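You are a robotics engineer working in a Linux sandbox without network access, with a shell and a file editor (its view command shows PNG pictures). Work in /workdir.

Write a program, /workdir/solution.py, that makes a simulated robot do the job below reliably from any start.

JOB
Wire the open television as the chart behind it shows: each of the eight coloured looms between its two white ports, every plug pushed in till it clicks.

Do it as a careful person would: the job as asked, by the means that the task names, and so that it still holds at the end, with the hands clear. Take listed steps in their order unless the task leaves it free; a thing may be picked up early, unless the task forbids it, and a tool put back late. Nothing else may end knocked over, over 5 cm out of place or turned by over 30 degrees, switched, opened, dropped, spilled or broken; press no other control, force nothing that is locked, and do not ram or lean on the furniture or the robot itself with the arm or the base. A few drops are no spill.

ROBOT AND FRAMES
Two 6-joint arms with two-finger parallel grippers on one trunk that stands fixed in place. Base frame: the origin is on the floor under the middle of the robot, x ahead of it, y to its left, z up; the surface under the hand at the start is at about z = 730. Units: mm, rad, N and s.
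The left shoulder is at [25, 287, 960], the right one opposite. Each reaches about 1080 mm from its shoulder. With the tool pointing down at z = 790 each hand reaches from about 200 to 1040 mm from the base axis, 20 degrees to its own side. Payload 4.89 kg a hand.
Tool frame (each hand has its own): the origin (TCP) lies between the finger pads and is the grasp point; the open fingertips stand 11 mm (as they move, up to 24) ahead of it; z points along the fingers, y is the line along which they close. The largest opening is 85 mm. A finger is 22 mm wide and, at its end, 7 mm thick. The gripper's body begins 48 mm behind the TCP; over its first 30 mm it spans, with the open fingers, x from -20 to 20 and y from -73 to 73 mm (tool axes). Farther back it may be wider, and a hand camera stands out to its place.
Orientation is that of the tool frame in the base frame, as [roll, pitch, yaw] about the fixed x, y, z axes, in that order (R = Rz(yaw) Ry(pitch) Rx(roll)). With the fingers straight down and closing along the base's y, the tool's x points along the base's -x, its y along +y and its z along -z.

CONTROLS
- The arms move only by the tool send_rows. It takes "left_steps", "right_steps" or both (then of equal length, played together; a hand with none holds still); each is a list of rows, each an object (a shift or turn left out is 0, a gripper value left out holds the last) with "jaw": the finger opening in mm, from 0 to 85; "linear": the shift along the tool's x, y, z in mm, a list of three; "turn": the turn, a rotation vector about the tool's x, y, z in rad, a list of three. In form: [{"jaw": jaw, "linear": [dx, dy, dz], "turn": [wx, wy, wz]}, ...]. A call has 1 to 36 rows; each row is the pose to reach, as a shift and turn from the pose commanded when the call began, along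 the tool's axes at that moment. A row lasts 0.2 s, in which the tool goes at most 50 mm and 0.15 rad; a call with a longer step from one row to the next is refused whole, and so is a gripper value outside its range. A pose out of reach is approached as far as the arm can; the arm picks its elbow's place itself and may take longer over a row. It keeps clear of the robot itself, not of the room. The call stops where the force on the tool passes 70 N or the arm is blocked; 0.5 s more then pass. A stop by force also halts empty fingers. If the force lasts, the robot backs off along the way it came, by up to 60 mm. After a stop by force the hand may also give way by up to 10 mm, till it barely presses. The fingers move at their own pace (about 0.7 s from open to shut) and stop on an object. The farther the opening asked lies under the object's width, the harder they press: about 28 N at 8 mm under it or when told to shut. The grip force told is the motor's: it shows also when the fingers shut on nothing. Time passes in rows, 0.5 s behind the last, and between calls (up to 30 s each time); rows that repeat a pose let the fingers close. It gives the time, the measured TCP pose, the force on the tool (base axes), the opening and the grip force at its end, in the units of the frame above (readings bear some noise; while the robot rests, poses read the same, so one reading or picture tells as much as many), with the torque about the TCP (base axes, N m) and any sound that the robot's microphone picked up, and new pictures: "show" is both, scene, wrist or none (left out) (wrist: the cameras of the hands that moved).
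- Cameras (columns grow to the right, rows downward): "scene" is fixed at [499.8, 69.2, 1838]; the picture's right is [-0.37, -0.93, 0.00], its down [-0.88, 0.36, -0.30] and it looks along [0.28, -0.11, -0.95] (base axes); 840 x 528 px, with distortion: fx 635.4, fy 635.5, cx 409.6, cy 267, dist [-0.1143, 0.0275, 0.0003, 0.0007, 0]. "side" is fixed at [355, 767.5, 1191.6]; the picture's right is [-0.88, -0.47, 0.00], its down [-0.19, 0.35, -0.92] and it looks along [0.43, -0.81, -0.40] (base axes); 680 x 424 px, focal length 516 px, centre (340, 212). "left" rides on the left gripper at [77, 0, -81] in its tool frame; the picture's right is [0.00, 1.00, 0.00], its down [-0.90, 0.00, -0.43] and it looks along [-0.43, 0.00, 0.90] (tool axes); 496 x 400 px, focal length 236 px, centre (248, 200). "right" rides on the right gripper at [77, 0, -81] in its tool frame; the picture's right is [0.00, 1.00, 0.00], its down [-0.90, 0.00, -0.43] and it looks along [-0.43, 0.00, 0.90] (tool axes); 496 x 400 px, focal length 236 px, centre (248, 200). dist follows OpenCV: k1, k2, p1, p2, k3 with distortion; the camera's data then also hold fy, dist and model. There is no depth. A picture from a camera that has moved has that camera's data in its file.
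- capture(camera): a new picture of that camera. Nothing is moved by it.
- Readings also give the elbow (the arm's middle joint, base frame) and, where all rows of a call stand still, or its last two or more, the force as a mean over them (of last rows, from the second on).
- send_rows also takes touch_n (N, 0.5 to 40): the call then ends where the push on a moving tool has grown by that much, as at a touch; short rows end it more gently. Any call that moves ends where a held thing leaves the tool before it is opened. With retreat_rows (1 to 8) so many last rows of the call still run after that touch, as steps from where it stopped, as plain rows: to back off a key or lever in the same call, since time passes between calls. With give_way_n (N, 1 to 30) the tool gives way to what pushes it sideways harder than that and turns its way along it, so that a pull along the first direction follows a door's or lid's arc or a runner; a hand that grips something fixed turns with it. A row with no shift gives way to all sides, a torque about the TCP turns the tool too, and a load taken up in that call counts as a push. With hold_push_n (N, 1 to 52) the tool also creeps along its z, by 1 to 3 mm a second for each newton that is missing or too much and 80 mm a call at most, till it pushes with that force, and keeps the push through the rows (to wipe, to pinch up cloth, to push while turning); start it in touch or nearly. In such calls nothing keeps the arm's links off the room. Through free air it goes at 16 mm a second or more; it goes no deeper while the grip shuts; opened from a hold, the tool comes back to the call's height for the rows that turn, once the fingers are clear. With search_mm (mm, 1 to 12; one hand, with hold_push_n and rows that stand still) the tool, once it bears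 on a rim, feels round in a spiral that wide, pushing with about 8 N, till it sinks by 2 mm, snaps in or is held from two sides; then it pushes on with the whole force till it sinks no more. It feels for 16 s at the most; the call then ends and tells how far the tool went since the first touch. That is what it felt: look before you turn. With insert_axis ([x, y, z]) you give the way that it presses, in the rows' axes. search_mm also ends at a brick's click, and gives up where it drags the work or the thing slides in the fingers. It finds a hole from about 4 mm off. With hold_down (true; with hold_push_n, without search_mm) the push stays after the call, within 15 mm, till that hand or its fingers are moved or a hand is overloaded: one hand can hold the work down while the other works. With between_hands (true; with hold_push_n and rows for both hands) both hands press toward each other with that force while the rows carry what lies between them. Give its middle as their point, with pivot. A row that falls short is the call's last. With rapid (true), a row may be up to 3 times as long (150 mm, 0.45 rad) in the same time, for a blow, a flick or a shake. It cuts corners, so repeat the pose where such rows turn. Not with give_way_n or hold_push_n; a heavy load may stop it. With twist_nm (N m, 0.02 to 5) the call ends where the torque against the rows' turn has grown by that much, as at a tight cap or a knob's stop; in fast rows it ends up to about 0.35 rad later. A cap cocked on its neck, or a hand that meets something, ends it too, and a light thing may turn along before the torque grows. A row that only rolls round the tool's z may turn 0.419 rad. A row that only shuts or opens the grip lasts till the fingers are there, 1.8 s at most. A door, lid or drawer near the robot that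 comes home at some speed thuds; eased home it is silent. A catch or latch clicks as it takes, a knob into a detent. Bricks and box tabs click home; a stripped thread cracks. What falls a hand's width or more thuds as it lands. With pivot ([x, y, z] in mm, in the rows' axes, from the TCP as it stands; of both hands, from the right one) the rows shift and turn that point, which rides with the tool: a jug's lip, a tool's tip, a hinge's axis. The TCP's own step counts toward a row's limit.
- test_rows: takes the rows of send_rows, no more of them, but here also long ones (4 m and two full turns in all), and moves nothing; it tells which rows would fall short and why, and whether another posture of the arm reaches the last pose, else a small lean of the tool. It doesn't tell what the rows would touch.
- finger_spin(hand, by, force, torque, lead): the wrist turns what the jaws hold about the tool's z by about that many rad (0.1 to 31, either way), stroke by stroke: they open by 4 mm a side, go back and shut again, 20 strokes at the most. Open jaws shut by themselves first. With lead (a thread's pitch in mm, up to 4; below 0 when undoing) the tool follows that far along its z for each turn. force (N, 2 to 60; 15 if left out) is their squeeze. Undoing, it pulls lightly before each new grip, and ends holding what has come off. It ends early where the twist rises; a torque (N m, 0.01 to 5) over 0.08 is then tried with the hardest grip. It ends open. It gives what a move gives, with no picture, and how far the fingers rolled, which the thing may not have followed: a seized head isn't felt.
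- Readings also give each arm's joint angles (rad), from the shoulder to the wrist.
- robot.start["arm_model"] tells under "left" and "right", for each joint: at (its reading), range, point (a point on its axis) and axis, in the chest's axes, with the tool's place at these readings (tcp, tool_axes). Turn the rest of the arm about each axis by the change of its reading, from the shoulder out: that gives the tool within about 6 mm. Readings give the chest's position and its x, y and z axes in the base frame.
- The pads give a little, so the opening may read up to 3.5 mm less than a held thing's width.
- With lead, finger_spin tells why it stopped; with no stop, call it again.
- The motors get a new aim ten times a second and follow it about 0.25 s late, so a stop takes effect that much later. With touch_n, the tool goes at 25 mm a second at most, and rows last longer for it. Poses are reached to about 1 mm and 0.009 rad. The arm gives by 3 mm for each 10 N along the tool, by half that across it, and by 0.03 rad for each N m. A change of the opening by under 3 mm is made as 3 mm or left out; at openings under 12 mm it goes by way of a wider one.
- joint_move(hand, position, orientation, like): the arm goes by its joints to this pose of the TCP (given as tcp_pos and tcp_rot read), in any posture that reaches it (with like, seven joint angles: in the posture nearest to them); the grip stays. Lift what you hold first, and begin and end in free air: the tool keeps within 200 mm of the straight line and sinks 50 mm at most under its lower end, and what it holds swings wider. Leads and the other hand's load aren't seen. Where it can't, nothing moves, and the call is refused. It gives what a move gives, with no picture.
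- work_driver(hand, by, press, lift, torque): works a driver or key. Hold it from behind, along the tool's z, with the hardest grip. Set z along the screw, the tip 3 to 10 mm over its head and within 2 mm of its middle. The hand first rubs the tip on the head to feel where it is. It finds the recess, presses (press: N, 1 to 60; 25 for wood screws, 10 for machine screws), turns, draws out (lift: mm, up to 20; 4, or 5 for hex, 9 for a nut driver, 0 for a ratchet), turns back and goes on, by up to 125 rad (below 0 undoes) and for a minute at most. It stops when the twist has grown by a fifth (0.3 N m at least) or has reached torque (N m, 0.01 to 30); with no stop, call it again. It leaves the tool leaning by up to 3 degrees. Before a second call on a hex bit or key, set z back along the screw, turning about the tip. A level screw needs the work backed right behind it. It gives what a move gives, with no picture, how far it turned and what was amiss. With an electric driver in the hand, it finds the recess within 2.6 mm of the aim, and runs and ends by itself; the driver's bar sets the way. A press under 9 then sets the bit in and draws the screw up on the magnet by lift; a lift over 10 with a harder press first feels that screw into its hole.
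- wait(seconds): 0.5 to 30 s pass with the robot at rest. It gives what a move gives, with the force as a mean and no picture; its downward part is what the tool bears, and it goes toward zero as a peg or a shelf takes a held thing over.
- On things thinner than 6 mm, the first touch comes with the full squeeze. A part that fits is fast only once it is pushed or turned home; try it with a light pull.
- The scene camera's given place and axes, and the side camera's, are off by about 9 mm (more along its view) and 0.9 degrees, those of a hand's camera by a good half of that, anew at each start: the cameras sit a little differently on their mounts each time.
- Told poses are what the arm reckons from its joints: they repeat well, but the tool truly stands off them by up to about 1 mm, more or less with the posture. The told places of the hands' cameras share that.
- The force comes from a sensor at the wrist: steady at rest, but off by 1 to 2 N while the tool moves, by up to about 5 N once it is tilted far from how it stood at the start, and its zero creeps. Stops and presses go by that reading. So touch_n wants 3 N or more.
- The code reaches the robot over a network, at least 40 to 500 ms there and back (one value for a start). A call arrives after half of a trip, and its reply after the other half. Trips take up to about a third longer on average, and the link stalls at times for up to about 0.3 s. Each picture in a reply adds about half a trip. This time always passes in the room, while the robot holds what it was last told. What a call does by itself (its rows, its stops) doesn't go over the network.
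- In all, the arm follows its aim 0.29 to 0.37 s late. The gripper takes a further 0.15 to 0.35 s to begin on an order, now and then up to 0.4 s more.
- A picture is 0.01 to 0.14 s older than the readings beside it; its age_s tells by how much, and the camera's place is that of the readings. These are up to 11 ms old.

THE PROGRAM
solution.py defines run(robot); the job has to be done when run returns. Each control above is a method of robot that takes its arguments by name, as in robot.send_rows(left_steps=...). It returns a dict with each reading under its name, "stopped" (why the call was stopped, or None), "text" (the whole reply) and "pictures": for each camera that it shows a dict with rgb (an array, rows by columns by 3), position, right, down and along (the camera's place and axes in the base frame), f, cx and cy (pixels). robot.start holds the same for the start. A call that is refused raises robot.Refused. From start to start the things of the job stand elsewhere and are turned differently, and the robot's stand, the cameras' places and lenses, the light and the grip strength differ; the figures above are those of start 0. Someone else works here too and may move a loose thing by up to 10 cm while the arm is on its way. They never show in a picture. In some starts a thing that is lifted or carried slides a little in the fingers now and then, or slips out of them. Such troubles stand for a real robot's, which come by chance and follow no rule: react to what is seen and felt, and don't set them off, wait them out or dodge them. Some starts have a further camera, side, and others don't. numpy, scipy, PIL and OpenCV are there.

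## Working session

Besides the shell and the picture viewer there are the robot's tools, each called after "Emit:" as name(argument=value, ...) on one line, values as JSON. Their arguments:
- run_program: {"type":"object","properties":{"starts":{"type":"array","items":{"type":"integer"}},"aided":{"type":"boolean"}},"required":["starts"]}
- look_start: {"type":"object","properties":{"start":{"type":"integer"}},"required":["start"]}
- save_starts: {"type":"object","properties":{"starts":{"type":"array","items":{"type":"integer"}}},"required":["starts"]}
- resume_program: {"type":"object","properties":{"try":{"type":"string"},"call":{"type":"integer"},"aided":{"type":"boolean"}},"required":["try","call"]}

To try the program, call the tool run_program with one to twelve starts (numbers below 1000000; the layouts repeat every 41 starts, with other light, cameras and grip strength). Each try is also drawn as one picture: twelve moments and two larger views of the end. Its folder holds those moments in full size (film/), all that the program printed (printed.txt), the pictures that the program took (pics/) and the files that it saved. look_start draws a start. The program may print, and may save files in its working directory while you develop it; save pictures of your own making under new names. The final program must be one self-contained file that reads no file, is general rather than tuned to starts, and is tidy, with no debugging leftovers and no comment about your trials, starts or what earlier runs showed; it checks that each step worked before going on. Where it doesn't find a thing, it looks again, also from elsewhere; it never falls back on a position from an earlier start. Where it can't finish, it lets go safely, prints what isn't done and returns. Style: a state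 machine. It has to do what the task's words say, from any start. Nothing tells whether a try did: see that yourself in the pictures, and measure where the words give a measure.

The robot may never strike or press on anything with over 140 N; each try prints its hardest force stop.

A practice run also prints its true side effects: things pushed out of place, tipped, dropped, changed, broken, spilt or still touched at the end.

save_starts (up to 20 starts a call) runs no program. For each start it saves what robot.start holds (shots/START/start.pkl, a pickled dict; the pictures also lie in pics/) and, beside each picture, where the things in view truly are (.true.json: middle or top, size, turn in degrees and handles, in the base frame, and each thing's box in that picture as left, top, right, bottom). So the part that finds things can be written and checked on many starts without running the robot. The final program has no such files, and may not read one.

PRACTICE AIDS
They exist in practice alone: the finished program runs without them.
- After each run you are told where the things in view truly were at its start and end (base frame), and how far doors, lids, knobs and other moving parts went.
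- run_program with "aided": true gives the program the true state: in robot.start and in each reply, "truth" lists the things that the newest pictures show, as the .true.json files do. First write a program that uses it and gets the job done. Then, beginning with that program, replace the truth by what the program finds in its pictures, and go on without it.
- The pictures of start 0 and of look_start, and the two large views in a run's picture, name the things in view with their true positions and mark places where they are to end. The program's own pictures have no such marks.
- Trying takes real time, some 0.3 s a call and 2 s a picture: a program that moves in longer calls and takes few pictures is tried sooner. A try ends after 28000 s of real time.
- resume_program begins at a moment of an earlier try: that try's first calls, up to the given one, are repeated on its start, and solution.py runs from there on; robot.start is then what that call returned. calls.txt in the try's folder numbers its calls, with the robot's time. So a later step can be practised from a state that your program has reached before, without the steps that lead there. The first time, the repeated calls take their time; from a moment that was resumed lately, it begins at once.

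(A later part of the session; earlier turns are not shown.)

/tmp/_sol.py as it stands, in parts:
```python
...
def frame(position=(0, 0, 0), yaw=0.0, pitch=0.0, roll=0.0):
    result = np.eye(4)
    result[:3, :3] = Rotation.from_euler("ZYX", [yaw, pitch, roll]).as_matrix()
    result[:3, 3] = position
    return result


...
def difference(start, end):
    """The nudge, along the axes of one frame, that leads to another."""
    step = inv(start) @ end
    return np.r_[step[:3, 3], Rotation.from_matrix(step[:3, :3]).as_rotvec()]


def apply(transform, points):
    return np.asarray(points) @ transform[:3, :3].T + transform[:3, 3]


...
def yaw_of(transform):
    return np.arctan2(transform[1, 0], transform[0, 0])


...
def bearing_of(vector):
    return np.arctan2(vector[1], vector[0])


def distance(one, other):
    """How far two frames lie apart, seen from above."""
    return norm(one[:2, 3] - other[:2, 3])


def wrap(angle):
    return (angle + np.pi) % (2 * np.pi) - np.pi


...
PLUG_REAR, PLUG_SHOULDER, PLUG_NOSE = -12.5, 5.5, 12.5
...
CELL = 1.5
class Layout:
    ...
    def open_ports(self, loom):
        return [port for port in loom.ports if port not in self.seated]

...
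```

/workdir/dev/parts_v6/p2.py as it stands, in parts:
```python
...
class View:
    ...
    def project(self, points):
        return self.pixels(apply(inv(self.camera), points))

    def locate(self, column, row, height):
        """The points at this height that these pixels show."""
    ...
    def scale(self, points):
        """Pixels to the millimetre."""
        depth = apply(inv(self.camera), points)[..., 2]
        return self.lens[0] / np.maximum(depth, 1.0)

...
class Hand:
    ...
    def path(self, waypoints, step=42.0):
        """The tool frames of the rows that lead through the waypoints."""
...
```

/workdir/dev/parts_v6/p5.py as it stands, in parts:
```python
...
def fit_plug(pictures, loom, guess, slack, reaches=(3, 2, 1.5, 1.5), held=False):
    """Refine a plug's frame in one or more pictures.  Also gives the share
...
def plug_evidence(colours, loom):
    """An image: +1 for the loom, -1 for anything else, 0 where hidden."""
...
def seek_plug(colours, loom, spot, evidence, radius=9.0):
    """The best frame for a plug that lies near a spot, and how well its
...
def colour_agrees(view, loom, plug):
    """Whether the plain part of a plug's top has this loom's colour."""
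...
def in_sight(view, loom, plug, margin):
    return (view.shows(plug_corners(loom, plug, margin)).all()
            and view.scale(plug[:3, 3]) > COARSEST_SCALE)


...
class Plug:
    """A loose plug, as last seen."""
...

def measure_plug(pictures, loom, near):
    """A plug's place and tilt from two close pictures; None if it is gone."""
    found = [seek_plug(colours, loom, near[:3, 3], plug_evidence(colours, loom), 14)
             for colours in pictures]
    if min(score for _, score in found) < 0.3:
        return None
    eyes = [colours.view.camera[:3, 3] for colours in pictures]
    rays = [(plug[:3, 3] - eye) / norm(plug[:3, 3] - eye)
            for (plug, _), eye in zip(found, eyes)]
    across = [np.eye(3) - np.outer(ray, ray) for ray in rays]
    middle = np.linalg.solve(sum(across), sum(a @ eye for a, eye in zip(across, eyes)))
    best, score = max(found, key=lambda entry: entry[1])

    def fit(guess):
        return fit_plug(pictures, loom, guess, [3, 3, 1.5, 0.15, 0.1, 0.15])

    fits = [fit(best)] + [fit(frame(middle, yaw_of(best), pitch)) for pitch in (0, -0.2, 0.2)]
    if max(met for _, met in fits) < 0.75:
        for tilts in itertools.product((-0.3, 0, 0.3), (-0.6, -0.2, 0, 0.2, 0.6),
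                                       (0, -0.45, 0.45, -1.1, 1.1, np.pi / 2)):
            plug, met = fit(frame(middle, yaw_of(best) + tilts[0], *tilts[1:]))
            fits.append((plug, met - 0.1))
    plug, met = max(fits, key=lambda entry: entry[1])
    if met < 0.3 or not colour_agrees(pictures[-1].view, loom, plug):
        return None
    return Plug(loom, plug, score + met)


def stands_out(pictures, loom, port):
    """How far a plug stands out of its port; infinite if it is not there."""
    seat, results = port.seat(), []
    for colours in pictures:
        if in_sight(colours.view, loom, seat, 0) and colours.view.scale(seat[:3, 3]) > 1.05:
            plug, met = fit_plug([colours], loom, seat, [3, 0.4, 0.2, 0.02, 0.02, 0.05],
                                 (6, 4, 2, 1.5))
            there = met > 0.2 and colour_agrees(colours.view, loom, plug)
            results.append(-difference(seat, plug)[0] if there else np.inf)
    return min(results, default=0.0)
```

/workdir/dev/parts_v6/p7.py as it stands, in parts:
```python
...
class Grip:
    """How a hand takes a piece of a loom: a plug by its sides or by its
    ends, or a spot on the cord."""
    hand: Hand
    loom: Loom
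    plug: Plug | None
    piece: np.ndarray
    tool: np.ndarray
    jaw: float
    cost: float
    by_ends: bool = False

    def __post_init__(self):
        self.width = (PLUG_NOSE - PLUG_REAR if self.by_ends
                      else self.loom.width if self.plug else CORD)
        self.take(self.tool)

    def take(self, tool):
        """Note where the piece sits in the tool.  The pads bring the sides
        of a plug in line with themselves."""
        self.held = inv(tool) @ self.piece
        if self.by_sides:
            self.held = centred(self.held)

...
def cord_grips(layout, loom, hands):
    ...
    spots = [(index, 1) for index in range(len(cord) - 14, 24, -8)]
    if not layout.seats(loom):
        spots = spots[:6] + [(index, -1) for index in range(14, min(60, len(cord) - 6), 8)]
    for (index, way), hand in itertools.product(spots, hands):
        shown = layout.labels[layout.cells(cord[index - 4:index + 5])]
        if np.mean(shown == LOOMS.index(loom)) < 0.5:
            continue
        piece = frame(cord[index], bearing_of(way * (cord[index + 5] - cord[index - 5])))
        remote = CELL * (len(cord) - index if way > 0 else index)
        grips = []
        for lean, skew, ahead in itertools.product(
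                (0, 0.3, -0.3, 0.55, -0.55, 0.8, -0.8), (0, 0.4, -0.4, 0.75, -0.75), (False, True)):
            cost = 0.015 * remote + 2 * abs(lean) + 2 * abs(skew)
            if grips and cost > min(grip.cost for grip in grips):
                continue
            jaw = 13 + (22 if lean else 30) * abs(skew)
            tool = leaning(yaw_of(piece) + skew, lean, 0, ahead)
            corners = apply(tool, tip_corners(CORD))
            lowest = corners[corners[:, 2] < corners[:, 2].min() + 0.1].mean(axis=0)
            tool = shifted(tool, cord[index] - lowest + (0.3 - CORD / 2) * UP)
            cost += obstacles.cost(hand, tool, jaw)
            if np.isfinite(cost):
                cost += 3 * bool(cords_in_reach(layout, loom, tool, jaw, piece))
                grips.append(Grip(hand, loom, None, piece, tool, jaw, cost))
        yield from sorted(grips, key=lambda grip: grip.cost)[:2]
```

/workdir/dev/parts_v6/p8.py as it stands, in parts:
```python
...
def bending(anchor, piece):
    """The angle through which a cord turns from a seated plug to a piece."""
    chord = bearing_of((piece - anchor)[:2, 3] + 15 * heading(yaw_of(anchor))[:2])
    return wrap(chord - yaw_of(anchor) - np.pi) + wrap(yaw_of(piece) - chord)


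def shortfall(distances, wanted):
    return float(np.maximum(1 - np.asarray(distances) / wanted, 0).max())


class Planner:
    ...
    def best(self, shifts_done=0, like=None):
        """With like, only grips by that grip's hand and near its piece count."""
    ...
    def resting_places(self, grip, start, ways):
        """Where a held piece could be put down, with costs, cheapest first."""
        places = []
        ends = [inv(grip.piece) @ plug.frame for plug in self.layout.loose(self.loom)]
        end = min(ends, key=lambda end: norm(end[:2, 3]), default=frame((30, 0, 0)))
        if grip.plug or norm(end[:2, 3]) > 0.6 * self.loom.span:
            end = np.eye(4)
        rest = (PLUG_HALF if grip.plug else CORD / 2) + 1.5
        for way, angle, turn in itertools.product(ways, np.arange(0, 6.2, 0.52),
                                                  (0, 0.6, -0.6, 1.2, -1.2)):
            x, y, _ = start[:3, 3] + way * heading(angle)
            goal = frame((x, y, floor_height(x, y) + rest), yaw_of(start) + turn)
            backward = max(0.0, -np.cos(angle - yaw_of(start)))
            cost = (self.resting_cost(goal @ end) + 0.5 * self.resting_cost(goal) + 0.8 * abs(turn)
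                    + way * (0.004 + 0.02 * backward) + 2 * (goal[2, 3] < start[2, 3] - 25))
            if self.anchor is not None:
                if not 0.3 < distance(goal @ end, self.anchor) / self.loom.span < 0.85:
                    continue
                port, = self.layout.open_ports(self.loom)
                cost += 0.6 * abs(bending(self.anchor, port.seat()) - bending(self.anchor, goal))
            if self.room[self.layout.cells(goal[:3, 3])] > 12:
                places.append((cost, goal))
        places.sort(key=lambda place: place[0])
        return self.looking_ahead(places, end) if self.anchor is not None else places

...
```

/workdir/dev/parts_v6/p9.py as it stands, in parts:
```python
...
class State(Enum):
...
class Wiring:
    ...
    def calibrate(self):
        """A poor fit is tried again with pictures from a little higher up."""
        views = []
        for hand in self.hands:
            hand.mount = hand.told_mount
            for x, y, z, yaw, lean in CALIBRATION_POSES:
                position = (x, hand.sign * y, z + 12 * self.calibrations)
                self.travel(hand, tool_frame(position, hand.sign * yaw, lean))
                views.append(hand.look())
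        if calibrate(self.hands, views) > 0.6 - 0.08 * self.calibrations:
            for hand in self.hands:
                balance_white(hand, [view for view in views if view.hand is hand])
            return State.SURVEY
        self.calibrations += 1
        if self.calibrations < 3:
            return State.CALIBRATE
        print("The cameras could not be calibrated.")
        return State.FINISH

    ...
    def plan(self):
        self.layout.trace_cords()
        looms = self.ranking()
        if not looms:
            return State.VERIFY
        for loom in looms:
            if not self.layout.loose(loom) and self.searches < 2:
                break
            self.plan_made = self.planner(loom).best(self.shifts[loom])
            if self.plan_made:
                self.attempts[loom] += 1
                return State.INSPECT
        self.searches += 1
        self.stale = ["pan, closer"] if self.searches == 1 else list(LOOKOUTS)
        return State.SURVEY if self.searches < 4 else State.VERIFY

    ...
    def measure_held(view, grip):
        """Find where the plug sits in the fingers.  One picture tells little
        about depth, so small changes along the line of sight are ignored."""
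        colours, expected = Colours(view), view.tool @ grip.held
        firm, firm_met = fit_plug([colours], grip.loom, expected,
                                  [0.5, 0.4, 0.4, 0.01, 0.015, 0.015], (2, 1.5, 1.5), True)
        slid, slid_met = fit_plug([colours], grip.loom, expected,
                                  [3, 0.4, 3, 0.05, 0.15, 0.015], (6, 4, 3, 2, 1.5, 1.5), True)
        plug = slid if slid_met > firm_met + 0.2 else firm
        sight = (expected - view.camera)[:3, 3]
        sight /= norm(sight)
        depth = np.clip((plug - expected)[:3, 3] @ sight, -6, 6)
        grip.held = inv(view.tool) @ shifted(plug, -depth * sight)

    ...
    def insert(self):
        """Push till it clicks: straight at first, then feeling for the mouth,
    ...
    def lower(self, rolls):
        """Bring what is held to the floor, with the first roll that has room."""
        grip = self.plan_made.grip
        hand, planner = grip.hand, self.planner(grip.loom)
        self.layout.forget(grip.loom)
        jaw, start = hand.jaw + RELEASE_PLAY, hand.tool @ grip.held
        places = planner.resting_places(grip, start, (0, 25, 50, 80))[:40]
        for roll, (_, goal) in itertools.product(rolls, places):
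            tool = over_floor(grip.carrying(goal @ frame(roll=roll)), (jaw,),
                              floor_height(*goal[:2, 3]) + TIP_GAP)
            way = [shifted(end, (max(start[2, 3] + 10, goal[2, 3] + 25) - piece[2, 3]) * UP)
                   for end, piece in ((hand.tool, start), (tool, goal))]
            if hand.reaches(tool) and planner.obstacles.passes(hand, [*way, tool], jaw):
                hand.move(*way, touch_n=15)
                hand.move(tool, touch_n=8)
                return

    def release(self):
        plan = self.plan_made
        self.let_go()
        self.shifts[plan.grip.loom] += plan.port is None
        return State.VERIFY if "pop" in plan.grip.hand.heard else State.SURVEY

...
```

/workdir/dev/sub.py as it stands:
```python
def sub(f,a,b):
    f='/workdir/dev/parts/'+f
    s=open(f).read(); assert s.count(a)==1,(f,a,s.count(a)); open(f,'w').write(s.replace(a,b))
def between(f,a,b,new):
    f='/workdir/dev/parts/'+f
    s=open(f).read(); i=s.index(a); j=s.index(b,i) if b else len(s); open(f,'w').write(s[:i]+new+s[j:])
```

```bash
cd /workdir/dev; cat parts/p6.py; echo -------; cat t3.py; echo -------; cat t5.py; echo ------; cat tail.py; cat mk.sh sub.py
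```

```text
# -------------------------------------------------------------- the layout

CELL = 1.5


class Layout:
    """What is known of the looms: the ports that are filled, the loose plugs,
    a map of the colours on the floor, and the cords traced on that map."""

    def __init__(self):
        x, y = np.mgrid[BENCH_AREA[0]:BENCH_AREA[1]:CELL,
                        BENCH_AREA[2]:BENCH_AREA[3]:CELL]
        self.points = np.dstack([x, y, floor_height(x, y) + CORD / 2])
        self.floor = np.where(within(CASE, x, y), ON_PAN, ON_BENCH)
        self.bare = (within(PAN_AREA, x, y) | ~within(CASE, x, y))
        self.bare &= within(BENCH_AREA, x, y, -CELL)
        for rectangle, _, _ in SOLIDS:
            self.bare &= ~within(rectangle, x, y)
        self.labels = np.full(x.shape, UNSEEN)
        self.seated, self.plugs, self.cords = set(), [], {}

    def cells(self, points):
        index = np.rint((np.asarray(points)[..., :2] - self.points[0, 0, :2]) / CELL)
        index = np.clip(index, 0, np.subtract(self.labels.shape, 1)).astype(int)
        return index[..., 0], index[..., 1]

    def seats(self, loom):
        return [port.seat() for port in loom.ports if port in self.seated]

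    def open_ports(self, loom):
        return [port for port in loom.ports if port not in self.seated]

    def loose(self, loom):
        return [plug for plug in self.plugs if plug.loom is loom]

    def ends(self, loom):
        return self.seats(loom) + [plug.frame for plug in self.loose(loom)]

    def add(self, plug):
        """A new sighting replaces older ones at that place, and the poorest
        if the loom would have more than two plugs."""
        rivals = [old for old in self.loose(plug.loom)
                  if distance(old.frame, plug.frame) > 24]
        rivals = sorted([plug, *rivals], key=lambda rival: -rival.score)
        self.plugs = [old for old in self.plugs if old.loom is not plug.loom]
        self.plugs += rivals[:len(self.open_ports(plug.loom))]

    def forget(self, loom):
        self.plugs = [plug for plug in self.plugs if plug.loom is not loom]
        self.labels[self.labels == LOOMS.index(loom)] = UNSEEN

    def supposing(self, plug):
        """The layout as it would be if this were its loom's one loose plug."""
        other = copy(self)
        other.plugs = [old for old in self.plugs if old.loom is not plug.loom] + [plug]
        other.cords = {loom: cord for loom, cord in self.cords.items() if loom is not plug.loom}
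        return other

    def update(self, colours):
        view = colours.view
        floor, labels = (view.read(np.int16(image), self.points, cv2.INTER_NEAREST)
                         for image in (colours.floor, colours.labels))
        seen = (floor == self.floor) & (view.scale(self.points) > COARSEST_SCALE)
        self.labels[seen] = labels[seen]
        self.plugs = [plug for plug in self.plugs
                      if not in_sight(view, plug.loom, plug.frame, 5)]
        for plug in find_plugs(colours, filter(self.open_ports, LOOMS),
                               [port.seat() for port in self.seated]):
            self.add(plug)

    def trace_cords(self):
        self.cords = {loom: self.trace(loom) for loom in LOOMS if self.ends(loom)}

    def trace(self, loom):
        """The points of a cord from its first known end to the other, or as
        far as it can be followed."""
        own = self.labels == LOOMS.index(loom)
        middle = np.minimum(ndimage.gaussian_filter(np.float32(own), 0.8) / 0.8, 1)
        toll = (1 + (1 - middle) * np.where(self.labels == NO_LOOM, 9, 3)).ravel()
        width = own.shape[1]
        steps = {1: 1.0, width - 1: 1.41, width: 1.0, width + 1: 1.41}
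        graph = sparse.diags([(toll[:-k] + toll[k:]) * length * CELL / 2
                              for k, length in steps.items()], list(steps), format="csr")
        roots = [np.ravel_multi_index(self.cells(apply(end, (PLUG_REAR - 2, 0, 0))), own.shape)
                 for end in self.ends(loom)]
        costs, previous = dijkstra(graph, False, roots[0], True, limit=5 * loom.span)
        points = self.points.reshape(-1, 3)
        if len(roots) > 1 and np.isfinite(costs[roots[1]]):
            path = [roots[1]]
        else:
            gain = norm(points - points[roots[0]], axis=1) - 0.3 * costs
            path = [gain.argmax()]
        while previous[path[-1]] >= 0:
            path.append(previous[path[-1]])
        return ndimage.gaussian_filter1d(points[path[::-1]], 2, axis=0, mode="nearest")

    def outline(self, loom):
        """Points along a loom's cord and over its plugs."""
        x, y = np.mgrid[PLUG_REAR:PLUG_NOSE:2.0, 2 - loom.width / 2:loom.width / 2 - 1:2.0]
        face = np.dstack([x, y, 0 * x]).reshape(-1, 3)
        return np.vstack([self.cords.get(loom, np.empty((0, 3))),
                          *[apply(end, face) for end in self.ends(loom)]])

    def covering(self, upper, lower):
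        """The point at which one loom lies on another, if it does.  Where
        two looms meet, the upper one's colour shows."""
        one, other = self.outline(upper), self.outline(lower)
        meet = cdist(one[:, :2], other[:, :2]) < 2
        points = np.vstack([one[meet.any(axis=1)], other[meet.any(axis=0)]])
        above, below = (self.labels[self.cells(points)] == LOOMS.index(loom)
                        for loom in (upper, lower))
        return points[above].mean(axis=0) if above.sum() > 1.5 * below.sum() + 1 else None

    def covers(self, loom):
        """The unwired looms that lie on this one, and where they do."""
        points = {other: self.covering(other, loom) for other in LOOMS
                  if other is not loom and self.open_ports(other)}
        return {other: point for other, point in points.items() if point is not None}

    def room(self, loom):
        """Two maps of distances: to the nearest solid thing or plug of
        another loom, and to the nearest cord of another loom."""
        plugs, cords = np.ones((2, *self.labels.shape), bool)
        for other in LOOMS:
            for end in self.seats(other) if other is loom else self.ends(other):
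                plugs[self.cells(plug_corners(other, end))] = False
            if other is not loom and other in self.cords:
                cords[self.cells(self.cords[other])] = False
        return [CELL * cv2.distanceTransform(np.uint8(free), cv2.DIST_L2, 5)
                for free in (plugs & self.bare, cords)]


-------
import insev
from insev import *
def new(pictures, loom, near):
    found = [(*seek_plug(colours, loom, near[:3, 3], plug_evidence(colours, loom), 14), colours.view)
             for colours in pictures]
    if min(score for _, score, _ in found) < 0.3:
        return None
    flat, score, view = max(found, key=lambda entry: entry[1])
    pixel = view.project(flat[:3, 3])

    def fit(guess):
        return fit_plug(pictures, loom, guess, [3, 3, 1.5, 0.15, 0.1, 0.15])

    def best_of(*choices):
        """Fit from each rise, yaw, pitch and roll; then again from the best."""
        fits = [fit(frame(view.locate(*pixel, flat[2, 3] + rise), yaw_of(flat) + yaw, pitch, roll))
                for rise, yaw, pitch, roll in itertools.product(*choices)]
        fits.sort(key=lambda entry: -entry[1])
        fits += [fit(plug) for plug, _ in fits[:len(fits) // 20]]
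        return max(fits, key=lambda entry: entry[1])

    plug, met = best_of((0, 2.5, 5, 8.5), (0,), (0, -0.2, 0.2), (0,))
    if met < 0.75:
        tipped, tipped_met = best_of((3, 8, 13), (-0.3, 0, 0.3), (-0.6, -0.2, 0.2, 0.6),
                                     (0, -0.5, 0.5, -1.1, 1.1, np.pi / 2))
        if tipped_met - 0.1 > met:
            plug, met = tipped, tipped_met - 0.1
    if met < 0.3 or not colour_agrees(pictures[-1].view, loom, plug):
        return None
    return Plug(loom, plug, score + met)
M['new']=new
if __name__=='__main__':
    O=pickle.load(open('/tmp/iold.pk','rb')); N0=pickle.load(open('/tmp/inew.pk','rb'))
    ids=list(N0)
    print(len(ids)); N=evaluate('new',ids,False); pickle.dump(N,open('/tmp/inew2.pk','wb'))
    for i in ids:
        a,b=N0[i],N[i]
        if (a[0] is None)!=(b[0] is None) or a[0] is not None and (norm(difference(a[0],b[0])[:3])>2 or abs(a[1]-b[1])>0.08): print(desc(i,a),' => ',desc(i,b).split(']',1)[1],'old',O[i][1])
    good=[i for i in ids if O[i][2] is not None and N[i][2] is not None and O[i][1]>1.45 and abs(O[i][2][2])<10]
    for X in (O,N0,N): E=np.array([X[i][2] for i in good]); print(len(E),E.mean(0).round(2),E.std(0).round(2))
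-------
import heldev
from heldev import *
def make(shifts,margin,keep,keepfirm=0):
  def f(col,loom,held):
    view=col.view; expected=view.tool@held
    firm,fm=fit_plug([col],loom,expected,[0.5,0.4,0.4,0.01,0.015,0.015],(2,1.5,1.5),True)
    slid,sm=max((fit_plug([col],loom,expected@frame((x,0,0)),[3,0.4,3,0.05,0.15,0.015],(4,3,2,1.5,1.5),True) for x in shifts),key=lambda e:e[1])
    plug,k=(slid,keep) if sm>fm+margin else (firm,keepfirm)
    sight=(expected-view.camera)[:3,3]; sight/=norm(sight)
    depth=np.clip((plug-expected)[:3,3]@sight,-6,6)*(1-k)
    return inv(view.tool)@shifted(plug,-depth*sight),(round(float(fm),2),round(float(sm),2))
  return f
M['a']=make((-4,0,4),0.2,0.5)
M['b']=make((-4,0,4),0.15,0.5)
M['c']=make((-4,0,4),0.2,0.5,0.5)
M['d']=make((-4,0,4),0.2,1,0)
if __name__=='__main__':
    O=pickle.load(open('/tmp/old.pk','rb'))
    for k in 'abcd':
        N=evaluate(k)
        for i in N:
            if len(N[i])>1:
                d=difference(O[i][1][2],N[i][1][2])
                if norm(d[:3])>1.5 or norm(d[3:])>0.1: c=S[i]; print('   ',i,c['run'],c['st'],c['loom'],c['views'],c['res'],(d*(1,1,1,57,57,57)).round(1),N[i][0][1],N[i][1][1],O[i][1][0],N[i][1][0])
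------


# ======================= practice tail =======================
import pickle, time, traceback, copy as _copy
np.set_printoptions(suppress=True, precision=2, linewidth=200)
_LOG = open('log.txt', 'w'); _N = dict(call=0, view=0, t=0.0, state='')
def log(*a):
    print(f"[{_N['call']} {_N['t']:.0f}s]", *a, file=_LOG, flush=True)
def _rpy(T): return np.degrees(Rotation.from_matrix(T[:3, :3]).as_euler('ZYX'))
def _pose(T): return f'{T[:3,3].round(1)}{_rpy(T).round(1)}'
class _Spy:
    def __init__(s, robot): s.robot = robot; s.start = robot.start; s.Refused = robot.Refused; s.truth = []
    def send_rows(s, **k):
        _N['call'] += 1; r = s.robot.send_rows(**k); _N['t'] = r['time']; s.last = r; return r
    def capture(s, **k):
        _N['call'] += 1; r = s.robot.capture(**k); s.truth = r.get('truth', []); return r
_send, _look = Hand.send, Hand.look; DROP = [0, 0]; _NOTES = []; _rng = np.random.default_rng()
def _send2(h, rows, **o):
    if _N['state'] == 'CARRY' and _rng.random() < DROP[0] and DROP[1] > 0:
        DROP[1] -= 1; k = _rng.integers(1, len(rows) + 1); _send(h, rows[:k], **o); w0 = h.jaw
        _send(h, [{'jaw': w0 + 14}] * 5); _send(h, [{'jaw': 0.0}] * 4); log('!! INJECTED DROP', h.tool[:3, 3].round(), h.jaw); _NOTES.append(f"{_N['call']}:DROP"); return False
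    ok = _send(h, rows, **o); r = h.robot.last; h.force = h.base_to_tv[:3, :3] @ r[h.side + '_contact_force']
    if h.stopped or r.get('heard') or _N['state'] in ('INSERT', 'GRASP', 'PUT_DOWN', 'ALIGN', 'CARRY', 'RELEASE', 'TURN_OVER'):
        c = h.coordinates(h.tool)
        log('   ', h.side[0], len(rows), ' '.join(f'{k[:5]}{v}' for k, v in o.items() if k not in ('insert_axis', 'pivot')), c[:3].round(1), np.degrees(c[3:]).round(1), 'F', h.force.round(1), 'jaw', h.jaw, r.get('heard') or '', (h.stopped or '').split('): ')[-1][:50], *[l[-22:] for l in r['text'].split('\n') if 'first touch' in l])
    return ok
def _look2(h):
    v = _look(h); _N['view'] += 1
    pickle.dump(dict(side=h.side, rgb=np.uint8(v.rgb), lens=v.lens, tool=v.tool_in_base, jaw=v.jaw, truth=h.robot.truth), open('v%03d_%s.pkl' % (_N['view'], _N['state']), 'wb'))
    if _N['state'] not in ('CALIBRATE',): log('    view', _N['view'], h.side[0], v.tool[:3, 3].round())
    return v
Hand.send, Hand.look = _send2, _look2
def _wrap(name, show):
    f = globals()[name]
    def g(*a, **k):
        r = f(*a, **k); show(r, *a, **k); return r
    globals()[name] = g
def _truth(h, loom, P):
    ts = [t for t in h.robot.truth if t['name'] == loom.name + ' plug']
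    if not ts: return ''
    t = min(ts, key=lambda t: norm(apply(h.base_to_tv, t['centre']) - P[:3, 3]))
    return f"TRUE d{(apply(h.base_to_tv, t['centre']) - P[:3, 3]).round(1)} yaw{t.get('yaw', 0) + 90} tilt{t.get('tilt')}"
_wrap('measure_plug', lambda r, pics, loom, near: log('    measured', r and (_pose(r.frame), float(round(r.score, 2)), _truth(pics[0].view.hand, loom, r.frame))))
def _held(r, pics, loom, guess, slack, reaches=(), held=False):
    if held: log('    held', slack[0], difference(guess, r[0]) * (1, 1, 1, 57, 57, 57), round(r[1], 2), _truth(pics[0].view.hand, loom, r[0]))
_wrap('fit_plug', _held)
_wrap('register', lambda r, v, *a: _N['state'] == 'ALIGN' and log('    register', difference(np.eye(4), v.correction) * (1, 1, 1, 57, 57, 57), r.sought, round(r.share_met(inv(v.camera)), 2)))
_wrap('calibrate', lambda r, *a: log('    miss', round(r, 2)))
_wrap('stands_out', lambda r, pics, loom, port: log('    out', loom.name, port.name, round(r, 2)))
def _desc(p):
    if p is None: return None
    g = p.grip; c = g.hand.coordinates(g.tool); e = p.legs[-1].frames if p.legs else [g.piece] * 2
    return f"{g.loom.name} {g.hand.side[0]} {'ends' if g.by_ends else 'plug' if g.plug else 'cord'} {_pose(g.piece)} tool{np.degrees(c[3:]).round()} jaw{g.jaw:.0f} b{bite(g.plug, g.tool) if g.plug else 0:.2f} gc{g.cost:.1f} -> {p.port.name if p.port else np.r_[e[-1][:2,3],np.degrees(yaw_of(e[-1]))].round()} lay{np.degrees(yaw_of(e[1])):.0f} c{p.cost:.1f}"
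_Spy.__reduce__ = lambda s: (dict, ())
def _snapshot(w, state):
    L = w.layout
    d = dict(hands=[{k: v for k, v in vars(h).items() if k not in ('robot', 'surroundings')} for h in w.hands], hand=w.hands.index(w.hand), labels=np.int8(L.labels),
             seated=[(i, j) for i, l in enumerate(LOOMS) for j, p in enumerate(l.ports) if p in L.seated], plugs=[(LOOMS.index(p.loom), p.frame, p.score) for p in L.plugs],
             plain={k: _copy.deepcopy(v) for k, v in vars(w).items() if isinstance(v, (int, float, list, bool)) and k not in ('hands', 'failures')},
             failures=[(LOOMS.index(g.loom), g.piece, g.tool) for g in w.failures],
             counters={k: {LOOMS.index(l): n for l, n in v.items()} for k, v in vars(w).items() if isinstance(v, Counter)}, state=state.name, n=dict(_N))
    import zlib
    open('s%04d_%s.pk' % (_N['call'], state.name), 'wb').write(zlib.compress(pickle.dumps(d)))
def _restore(path, robot):
    import zlib
    d = pickle.loads(zlib.decompress(open(path, 'rb').read())); w = Wiring.__new__(Wiring); w.hands = []
    for v in d['hands']:
        h = Hand.__new__(Hand); vars(h).update(v); h.robot = robot; h.surroundings = Obstacles(Layout()); w.hands.append(h)
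    w.hand = w.hands[d['hand']]; L = w.layout = Layout(); L.labels = d['labels'].astype(int)
    L.seated = {LOOMS[i].ports[j] for i, j in d['seated']}; L.plugs = [Plug(LOOMS[i], f, s) for i, f, s in d['plugs']]
    w.plan_made = w.holding = None; w.upsets = 0; w.doubts = 0; w.twists = {}; vars(w).update(d['plain']); w.failures = [Grip(None, LOOMS[i], None, p, t, 0, 0) for i, p, t in d.get('failures', [])]
    for k, v in d['counters'].items(): setattr(w, k, Counter({LOOMS[i]: n for i, n in v.items()}))
    _N.update(d['n']); return w, State[d['state']]
RESUME = None; STOP = lambda w, state: False; HOOK = None
def run(robot):
    robot = _Spy(robot); t0 = time.time(); cpu = time.process_time(); notes = _NOTES
    w, state = _restore(RESUME, robot) if RESUME else (Wiring(robot), State.FIND_SET)
    try:
        while state and not STOP(w, state):
            if state in (State.SURVEY, State.PLAN, State.VERIFY): _snapshot(w, state)
            _N['state'] = state.name; log(state.name, len(w.layout.seated), w.stale if state is State.SURVEY else '')
            new = (HOOK and HOOK(w, state)) or w.step(state)
            if state is State.CALIBRATE: pickle.dump((w.hands[0].base_to_tv, [(h.mount, h.gain) for h in w.hands]), open('cal.pkl', 'wb'))
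            if state is State.SURVEY: log('    plugs', ' '.join(f'{p.loom.name}{p.frame[:2,3].round()}{p.score:.1f}' for p in w.layout.plugs))
            if state in (State.PLAN, State.INSPECT) and new in (State.INSPECT, State.GRASP): log('    plan', _desc(w.plan_made))
            usual = dict(FIND_SET='CALIBRATE', CALIBRATE='SURVEY', SURVEY='PLAN', PLAN='INSPECT VERIFY', INSPECT='GRASP', GRASP='CARRY', CARRY='ALIGN', ALIGN='INSERT', INSERT='RELEASE', PUT_DOWN='RELEASE', TURN_OVER='RELEASE', RELEASE='SURVEY', VERIFY='FINISH')
            if state is State.CARRY and new is State.RELEASE and not w.plan_made.port and w.plan_made.grip.holds():
                notes.append(f"{_N['call']}:shift({w.plan_made.grip.loom.name})"); log('!!', notes[-1])
            elif new and new.name not in usual.get(state.name, new.name):
                notes.append(f"{_N['call']}:{state.name}>{new.name}({w.plan_made.grip.loom.name if w.plan_made else ''})"); log('!!', notes[-1])
            state = new
    except Exception:
        log(traceback.format_exc()); print(traceback.format_exc()[-900:])
    s = f"seated {len(w.layout.seated)} sim {_N['t']:.0f}s real {time.time()-t0:.0f}s cpu {time.process_time()-cpu:.0f}s " + ' '.join(notes)
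    log('END', s); print(s[:900])
#!/bin/bash
# mk.sh [extra python lines]
cd /workdir; cat dev/parts/p?.py dev/tail.py > solution.py; [ -n "$1" ] && echo "$1" >> solution.py
python -c "import ast;ast.parse(open('solution.py').read())"
def sub(f,a,b):
    f='/workdir/dev/parts/'+f
    s=open(f).read(); assert s.count(a)==1,(f,a,s.count(a)); open(f,'w').write(s.replace(a,b))
def between(f,a,b,new):
    f='/workdir/dev/parts/'+f
    s=open(f).read(); i=s.index(a); j=s.index(b,i) if b else len(s); open(f,'w').write(s[:i]+new+s[j:])
```

```bash
cd /workdir/dev; cat > /tmp/ed1.py <<'EOF'
import sys; sys.path.insert(0,'/workdir/dev')
from sub import *
between('p5.py','def measure_plug(',None,'''def measure_plug(pictures, loom, near):
    """A plug's place and tilt from two close pictures; None if it is gone."""
    found = [(*seek_plug(colours, loom, near[:3, 3], plug_evidence(colours, loom), 14),
              colours.view) for colours in pictures]
    if min(score for _, score, _ in found) < 0.3:
        return None
    flat, score, view = max(found, key=lambda entry: entry[1])
    pixel = view.project(flat[:3, 3])

    def fit(guess):
        return fit_plug(pictures, loom, guess, [3, 3, 1.5, 0.15, 0.1, 0.15])

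    def best_of(*choices):
        """Fit from each rise, yaw, pitch and roll; then again from the best."""
        fits = [fit(frame(view.locate(*pixel, flat[2, 3] + rise), yaw_of(flat) + yaw, pitch, roll))
                for rise, yaw, pitch, roll in itertools.product(*choices)]
        fits.sort(key=lambda entry: -entry[1])
        fits += [fit(plug) for plug, _ in fits[:len(fits) // 20]]
        return max(fits, key=lambda entry: entry[1])

    plug, met = best_of((0, 2.5, 5, 8.5), (0,), (0, -0.2, 0.2), (0,))
    if met < 0.75:
        tipped, tipped_met = best_of((3, 8, 13), (-0.3, 0, 0.3), (-0.6, -0.2, 0.2, 0.6),
                                     (0, -0.5, 0.5, -1.1, 1.1, np.pi / 2))
        if tipped_met - 0.1 > met:
            plug, met = tipped, tipped_met - 0.1
    if met < 0.3 or not colour_agrees(pictures[-1].view, loom, plug):
        return None
    return Plug(loom, plug, score + met)


def stands_out(pictures, loom, port):
    """How far a plug stands out of its port, by the picture that shows it
    best; infinite if it is not there."""
    seat, results = port.seat(), []
    for colours in pictures:
        if in_sight(colours.view, loom, seat, 0) and colours.view.scale(seat[:3, 3]) > 1.05:
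            plug, met = fit_plug([colours], loom, seat, [3, 0.4, 0.2, 0.02, 0.02, 0.05],
                                 (6, 4, 2, 1.5))
            there = met > 0.33 and colour_agrees(colours.view, loom, plug)
            results.append((met, -difference(seat, plug)[0]) if there else (0.0, np.inf))
    return max(results, default=(0.0, 0.0))[1]
''')
# tether
sub('p7.py','''    ends, or a spot on the cord."""
    hand: Hand''','''    ends, or a spot on the cord.  The tether is the length of cord between the
    piece's rear and the loom's other end."""
    hand: Hand''')
sub('p7.py','''    by_ends: bool = False

    def __post_init__(self):
''','''    by_ends: bool = False
    tether: float = 0.0

    def __post_init__(self):
        self.tether = self.tether or self.loom.span + 2 * PLUG_REAR
''')
sub('p7.py','''        remote = CELL * (len(cord) - index if way > 0 else index)
        grips = []
''','''        remote = CELL * (len(cord) - index if way > 0 else index)
        tether = norm(np.diff(cord[:index + 1], axis=0), axis=1).sum() + PLUG_REAR
        grips = []
''')
sub('p7.py','''grips.append(Grip(hand, loom, None, piece, tool, jaw, cost))''','''grips.append(Grip(hand, loom, None, piece, tool, jaw, cost, tether=tether))''')
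sub('p8.py','''def shortfall(''','''def cord_needed(anchor, piece):
    """How much cord it takes from a seated plug's rear to that of a piece."""
    chord = apply(piece, (PLUG_REAR, 0, 0)) - apply(anchor, (PLUG_REAR, 0, 0))
    bends = wrap(bearing_of(chord) - np.array([yaw_of(anchor) + np.pi, yaw_of(piece)]))
    return norm(chord) + 5 * bends @ bends


def shortfall(''')
sub('p8.py','''                if not 0.3 < distance(goal @ end, self.anchor) / self.loom.span < 0.85:
                    continue
                port, = self.layout.open_ports(self.loom)
                cost += 0.6 * abs(bending(self.anchor, port.seat()) - bending(self.anchor, goal))
''','''                slack = 1 - cord_needed(self.anchor, goal) / grip.tether
                if slack < 0.07 or distance(goal @ end, self.anchor) < 0.3 * self.loom.span:
                    continue
                port, = self.layout.open_ports(self.loom)
                cost += 0.6 * abs(bending(self.anchor, port.seat()) - bending(self.anchor, goal))
                cost += 2.5 * slack * bool(grip.plug)
''')
sub('p9.py','''        slid, slid_met = fit_plug([colours], grip.loom, expected,
                                  [3, 0.4, 3, 0.05, 0.15, 0.015], (6, 4, 3, 2, 1.5, 1.5), True)
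        plug = slid if slid_met > firm_met + 0.2 else firm
        sight = (expected - view.camera)[:3, 3]
        sight /= norm(sight)
        depth = np.clip((plug - expected)[:3, 3] @ sight, -6, 6)
''','''        slid, slid_met = max((fit_plug([colours], grip.loom, expected @ frame((x, 0, 0)),
                                       [3, 0.4, 3, 0.05, 0.15, 0.015], (4, 3, 2, 1.5, 1.5), True)
                              for x in (-4, 0, 4)), key=lambda entry: entry[1])
        plug, doubt = (slid, 0.5) if slid_met > firm_met + 0.2 else (firm, 1.0)
        sight = (expected - view.camera)[:3, 3]
        sight /= norm(sight)
        depth = doubt * np.clip((plug - expected)[:3, 3] @ sight, -6, 6)
''')
sub('p9.py','''about depth, so small changes along the line of sight are ignored."""''','''about depth, so changes along the line of sight are doubted."""''')
sub('p9.py','''(0, 25, 50, 80))[:40]''','''(0, 25, 50, 80, 120, 160))[:40]''')
sub('p9.py','''        return State.VERIFY if "pop" in plan.grip.hand.heard else State.SURVEY''','''        return State.SURVEY''')
sub('p9.py','''        if not looms:
            return State.VERIFY''','''        if not looms or any("pop" in hand.heard for hand in self.hands):
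            return State.VERIFY''')
EOF
python /tmp/ed1.py; cat parts/p2.py; cat replan.py why.py lg.sh
```

```text
# ------------------------------------------------------------------- hands

JAW_OPEN, EMPTY_JAW = 85.0, 0.2
WRIST_TURN_LIMIT = 2.98
WRIST_RADIUS = 64.0
SOUNDS = ("snap", "pop")


def fingertip(jaw):
    """How far the fingertips stand ahead of the TCP."""
    return float(np.interp(jaw, [22, 30, 40, 50, 60, 85],
                           [24, 23.5, 22.4, 20.8, 18.7, 11]))


def finger_pieces(jaw):
    """Both fingers as convex sets of corners in the tool's frame."""
    inner, tip = jaw / 2, fingertip(jaw)
    sections = ((tip, 11, inner, inner + 8),
                (tip - 9, 11, inner, inner + 12.5),
                (tip - 21, 11, inner, inner + 15.5),
                (tip - 36, 12, inner, inner + 19),
                (tip - 46, 16, inner, inner + 29),
                (-62, 20, inner * 0.6, max(inner + 29, 62)))
    for side in (-1, 1):
        rings = [box_corners((-half, half), (side * near, side * far), (z,))
                 for z, half, near, far in sections]
        for lower, upper in zip(rings, rings[1:]):
            yield np.vstack([lower, upper])


def sample(image, pixels, blend=cv2.INTER_LINEAR):
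    """An image's values at a grid of pixels; zero outside it."""
    return cv2.remap(image, np.float32(pixels), None, blend)


@dataclass
class View:
    """A picture from a hand's camera."""
    hand: "Hand"
    rgb: np.ndarray
    lens: tuple
    tool_in_base: np.ndarray
    jaw: float
    correction: np.ndarray = field(default_factory=lambda: np.eye(4))

    def __post_init__(self):
        """Mask what the fingers leave in sight."""
        self.clear = np.zeros(self.rgb.shape[:2], np.uint8)
        self.clear[2:-2, 2:-2] = 255
        for piece in finger_pieces(self.jaw):
            self.paint(self.clear, apply(inv(self.hand.mount), piece), 0)

    @property
    def tool(self):
        return self.hand.base_to_tv @ self.tool_in_base @ self.correction

    @property
    def camera(self):
        return self.tool @ self.hand.mount

    def pixels(self, points_in_camera):
        """Column and row, with the first pixel's middle at 0, 0."""
        f, cx, cy = self.lens
        depth = np.maximum(points_in_camera[..., 2:], 1.0)
        return f * points_in_camera[..., :2] / depth + (cx - 0.5, cy - 0.5)

    def project(self, points):
        return self.pixels(apply(inv(self.camera), points))

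    def locate(self, column, row, height):
        """The points at this height that these pixels show."""
        f, cx, cy = self.lens
        camera = self.camera
        rays = np.stack(np.broadcast_arrays(column + 0.5 - cx, row + 0.5 - cy, f),
                        axis=-1) @ camera[:3, :3].T
        lengths = (height - camera[2, 3]) / np.minimum(rays[..., 2], -1.0)
        return camera[:3, 3] + rays * lengths[..., None]

    def scale(self, points):
        """Pixels to the millimetre."""
        depth = apply(inv(self.camera), points)[..., 2]
        return self.lens[0] / np.maximum(depth, 1.0)

    def paint(self, image, corners, value):
        """Fill the outline of a convex body given in the camera's frame."""
        ahead = corners[:, 2] > 5
        cuts = [a + (b - a) * (5 - a[2]) / (b[2] - a[2])
                for a in corners[ahead] for b in corners[~ahead]]
        if ahead.any():
            outline = self.pixels(np.vstack([corners[ahead], *cuts]))
            cv2.fillConvexPoly(image, cv2.convexHull(np.int32(outline * 8)),
                               value, shift=3)

    def cover(self, corners):
        """Mark what a convex body hides as out of sight."""
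        self.paint(self.clear, apply(inv(self.camera), corners), 0)

    def read(self, image, points, blend=cv2.INTER_LINEAR):
        """What an image of this view holds where the points appear."""
        spots = self.project(points)
        if spots.ndim == 3:
            return sample(image, spots, blend)
        return sample(image, spots[None], blend)[0]

    def shows(self, points):
        return self.read(self.clear, points) > 250


class Hand:
    """One arm with its gripper and camera."""

    def __init__(self, robot, side):
        self.robot, self.side = robot, side
        self.sign = 1 if side == "left" else -1
        self.base_to_tv = np.eye(4)
        self.surroundings = None
        self.gain = np.ones(3, np.float32)
        self.heard = set()
        self.note(robot.start)
        picture = robot.start["pictures"][side]
        camera = frame(picture["position"])
        axes = [picture[name] for name in ("right", "down", "along")]
        camera[:3, :3] = Rotation.from_matrix(np.transpose(axes)).as_matrix()
        self.mount = self.told_mount = inv(self.tool_in_base) @ camera
        self.measure_links(robot.start)

    def measure_links(self, start):
        model = start["arm_model"][self.side]
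        points, across = np.array(model["point"]), np.array(model["axis"][1])
        flat = points - np.outer(points @ across, across)
        self.shoulder = points[0] + start["chest position"]
        self.arm_length = norm(flat[3] - flat[1]) + norm(flat[4] - flat[3])
        self.wrist_offset = abs((points[6] - points[0]) @ across)
        to_tcp = np.array(model["tcp"]) - points[5]
        self.wrist_length = abs(to_tcp @ model["axis"][5])
        self.hand_length = abs(to_tcp @ model["axis"][6])

    def note(self, reply):
        roll, pitch, yaw = reply[self.side + "_tcp_rot"]
        self.tool_in_base = frame(reply[self.side + "_tcp_pos"], yaw, pitch, roll)
        self.jaw = reply[self.side + "_gripper_width"]
        self.stopped = reply["stopped"]
        self.heard |= {sound for sound in SOUNDS if sound in str(reply.get("heard"))}

    @property
    def tool(self):
        return self.base_to_tv @ self.tool_in_base

    def posture(self, tool):
        """For a tool frame: the reach to spare, the bearing of the arm's
        plane, the turn of the last joint and the middles of the wrist's
        three housings."""
        shoulder = apply(self.base_to_tv, self.shoulder)
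        wrist = tool[:3, 3] - self.hand_length * tool[:3, 2] - shoulder
        sine = min(1.0, self.wrist_offset / np.hypot(wrist[0], wrist[1]))
        bearing = np.arctan2(wrist[1], wrist[0]) + self.sign * np.arcsin(sine)
        across = heading(bearing + np.pi / 2)
        link = np.cross(tool[:3, 2], across)
        link /= norm(link)
        inner = wrist - self.wrist_length * link
        forearm_end = inner + self.sign * self.wrist_offset * across
        turn = np.arctan2(link @ -tool[:3, 1], link @ -tool[:3, 0])
        return (self.arm_length - norm(forearm_end), bearing, turn,
                shoulder + [wrist, inner, forearm_end])

    def reaches(self, tool, spare=4.0):
        slack, _, turn, _ = self.posture(tool)
        return slack >= spare and abs(turn) < WRIST_TURN_LIMIT

    def within_reach(self, tool):
        """The tool frame, drawn toward the shoulder as far as need be."""
        for _ in range(3):
            slack, bearing, _, _ = self.posture(tool)
            if slack < 2:
                tool = shifted(tool, (slack - 2) * heading(bearing))
        return tool

    def eased(self, tool):
        """The tool frame, tilted toward the shoulder and away from the wall
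        as far as the arm needs."""
        def tilted(tool, axis, enough):
            for tilt in np.arange(0, 0.61, 0.05):
                result = tool.copy()
                result[:3, :3] = (Rotation.from_rotvec(tilt * heading(axis)).as_matrix()
                                  @ tool[:3, :3])
                if enough(*self.posture(result)):
                    break
            return result

        edge = RIGHT_WALL[3] + WRIST_RADIUS + 4
        tool = tilted(tool, self.posture(tool)[1] - np.pi / 2,
                      lambda slack, bearing, turn, wrist: slack > 10)
        return tilted(tool, TOWARD,
                      lambda slack, bearing, turn, wrist: wrist[:, 1].min() > edge)

    def coordinates(self, tool):
        """Position, yaw, lean and roll; the yaw counts the wrist's turns."""
        _, bearing, turn, _ = self.posture(tool)
        upright = Rotation.from_matrix(tool[:3, :3] @ FINGERS_DOWN)
        yaw, pitch, roll = upright.as_euler("ZYX")
        yaw = bearing + turn + wrap(yaw - bearing - turn)
        return np.r_[tool[:3, 3], yaw, -pitch, roll]

    def path(self, waypoints, step=42.0):
        """The tool frames of the rows that lead through the waypoints."""
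        stations = [self.coordinates(tool) for tool in waypoints]
        for start, end in zip(stations, stations[1:]):
            change = end - start
            count = max(norm(change[:3]) / step, norm(change[3:]) / 0.135, 1)
            for share in np.linspace(0, 1, int(np.ceil(count)) + 1)[1:]:
                now = start + share * change
                yield self.within_reach(tool_frame(now[:3], *now[3:]))

    def paced(self, tools):
        """Divide the rows near obstacles, and where the arm is so nearly
        straight that its elbow would have to move fast."""
        tools = [self.tool, *tools]
        gaps = [max(0.0, self.surroundings.gap(self, tool, self.jaw)) if self.surroundings
                else np.inf for tool in tools]
        bends = np.sqrt([8 * max(0.0, self.posture(tool)[0]) / self.arm_length for tool in tools])
        for i, (before, after) in enumerate(zip(tools, tools[1:])):
            change = difference(before, after)
            size = max(norm(change[:3]), 310 * norm(change[3:]))
            longest = 14 + min(*gaps[i:i + 2], 30)
            parts = max(size / longest, abs(bends[i + 1] - bends[i]) / 0.15, 1)
            for share in np.linspace(0, 1, int(np.ceil(parts)) + 1)[1:]:
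                yield before @ nudge(share * change)

    def move(self, *waypoints, step=42.0, jaw=None, hold=0, **options):
        """Go through the waypoints; False if the robot stopped on the way."""
        pending = list(self.paced(self.path([self.tool, *waypoints], step)))
        pending += [pending[-1]] * hold
        while pending:
            rows = []
            while pending and len(rows) < 36:
                change = difference(self.tool, pending[0])
                if rows and norm(change[3:]) > 2.9:
                    break
                pending.pop(0)
                rows.append({"linear": change[:3].tolist(),
                             "turn": change[3:].tolist()})
            if jaw is not None:
                rows[0]["jaw"] = float(jaw)
            if not self.send(rows, **options):
                return False
        return True

    def send(self, rows, **options):
        self.note(self.robot.send_rows(**{self.side + "_steps": rows}, **options))
        return not self.stopped

    def set_jaw(self, jaw):
        self.send([{"jaw": float(jaw)}] * 4)

    def look(self):
        picture = self.robot.capture(camera=self.side)["pictures"][self.side]
        return View(self, np.float32(picture["rgb"]),
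                    (picture["f"], picture["cx"], picture["cy"]),
                    self.tool_in_base, self.jaw)


# replan.py run start snapshot-call : offline plan from a snapshot
from lib import *
import zlib
def snap(run,st,call):
    f=glob.glob(f'/workdir/runs/{run:03d}_start{st}/s{call:04d}_*.pk')[-1]
    d=pickle.loads(zlib.decompress(open(f,'rb').read())); w=Wiring.__new__(Wiring); w.hands=[]
    for v in d['hands']:
        h=Hand.__new__(Hand); vars(h).update(v); w.hands.append(h)
    w.hand=w.hands[d['hand']]; L=w.layout=Layout(); L.labels=d['labels'].astype(int)
    L.seated={LOOMS[i].ports[j] for i,j in d['seated']}; L.plugs=[Plug(LOOMS[i],f,s) for i,f,s in d['plugs']]
    w.plan_made=None; vars(w).update(d['plain']); w.failures=[Grip(None,LOOMS[i],None,p,t,0,0) for i,p,t in d.get('failures',[])]
    for k,v in d['counters'].items(): setattr(w,k,Counter({LOOMS[i]:n for i,n in v.items()}))
    L.trace_cords(); return w
def pose(T): return f'{T[:3,3].round(1)}{rpy(T).round(0)}'
def desc(p):
    if p is None: return None
    g=p.grip; c=g.hand.coordinates(g.tool); e=p.legs[-1].frames if p.legs else [g.piece]*2
    return f"{g.loom.name} {g.hand.side[0]} {'ends' if g.by_ends else 'plug' if g.plug else 'cord'} {pose(g.piece)} tool{np.degrees(c[3:]).round()} jaw{g.jaw:.0f} b{bite(g.plug,g.tool) if g.plug else 0:.2f} gc{g.cost:.1f} -> {p.port.name if p.port else np.r_[e[-1][:2,3],np.degrees(yaw_of(e[-1]))].round()} lay{np.degrees(yaw_of(e[1])):.0f} c{p.cost:.1f}"
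if __name__=='__main__':
    w=snap(*map(int,sys.argv[1:4])); save('vs',showmap(w.layout,2))
    for l in w.ranking():
        t=time.time(); print(desc(w.planner(l).best(w.shifts[l])),'%.1fs'%(time.time()-t))
from replan import *
def which(ob,hand,tool,jaw):
    middles,radii=gripper_spheres(round(jaw)); n=len(middles)
    middles=np.vstack([apply(tool,middles),hand.posture(tool)[3]])
    local=ob.inverses[:,:3,:3]@middles.T+ob.inverses[:,:3,3:]
    g=np.sqrt((np.maximum(np.abs(local)-ob.halves[...,None],0)**2).sum(axis=1))-np.r_[radii,[WRIST_RADIUS]*3]
    b,i=np.unravel_index(g.argmin(),g.shape)
    return f"gap{g.min():.1f} {'finger' if i<n-5 else ('body1','body2','body3','cam1','cam2','w1','w2','w3')[i-n+5]}@{middles[i].round()} box{inv(ob.inverses[b])[:3,3].round()}"
def whynot(P,plan):
    grip,hand=plan.grip,plan.grip.hand; tools=[shifted(grip.tool,10*UP)]
    for k,leg in enumerate(plan.legs):
        for tool in plan.tools(leg):
            turn=hand.coordinates(tool)[3]-hand.coordinates(tools[-1])[3]
            if not hand.reaches(tool,-70 if leg.hanging else 0): return f'reach leg{k} slack{hand.posture(tool)[0]:.0f} turn{hand.posture(tool)[2]:.2f}'
            if abs(turn)>2.2 and not leg.hanging: return f'unwind leg{k}'
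            tools.append(tool)
    ob=Obstacles(P.layout,grip.plug)
    for t in hand.path(tools,25):
        if ob.gap(hand,t,grip.width)<0.2: return 'hits '+which(ob,hand,t,grip.width)+f' at {t[:3,3].round()}'
    return 'OK'
def gd(g): return f"{g.hand.side[0]} {'ends' if g.by_ends else 'plug' if g.plug else 'cord'} {pose(g.piece)} tool{np.degrees(g.hand.coordinates(g.tool)[3:]).round()} z{g.tool[2,3]:.0f} jaw{g.jaw:.0f} c{g.cost:.1f}"
if __name__=='__main__':
    run,st,c=map(int,sys.argv[1:4]); w=snap(run,st,c); loom=LM[sys.argv[4]]; P=w.planner(loom); N=int(sys.argv[5]) if len(sys.argv)>5 else 5
    G=[g for p in w.layout.loose(loom) for g in plug_grips(w.layout,p,w.hands)]; C=list(cord_grips(w.layout,loom,w.hands))+[g for p in w.layout.loose(loom) for g in end_grips(w.layout,p,w.hands)]
    print('plug grips',len(G),'cord grips',len(C))
    for g in sorted(G,key=lambda g:g.cost)[:N]+sorted(C,key=lambda g:g.cost)[:N]: print('  ',gd(g))
    for name,opts in (('ins',P.insertions(G)),('transfer',P.transfers(G,0)),('shift',P.shifts(G+C,0))):
        opts=sorted(opts,key=lambda o:o[0]); print(name,len(opts)); R=[]
        for cost,g,port,legs in opts[:400]:
            pl=Plan(g,legs(),port,cost); R.append(whynot(P,pl))
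            if len(R)<=N or (R[-1]=='OK' and R.count('OK')==1): print('   %.1f'%cost,gd(g),port and port.name,R[-1])
        print('   ',Counter(r.split(' ')[0]+(r.split(' ')[2].split('@')[0] if r[0]=='h' else r.split(' ')[1] if r!='OK' else '') for r in R))
#!/bin/bash
# lg.sh run start a b
awk -F'[][ ]' -v a=$3 -v b=$4 '$2>=a && $2<=b' /workdir/runs/$(printf %03d $1)_start$2/log.txt | sed -e 's/  */ /g' -e 's/\[ /[/g' -e 's/ \]/]/g' | cut -c1-${5:-200}
```

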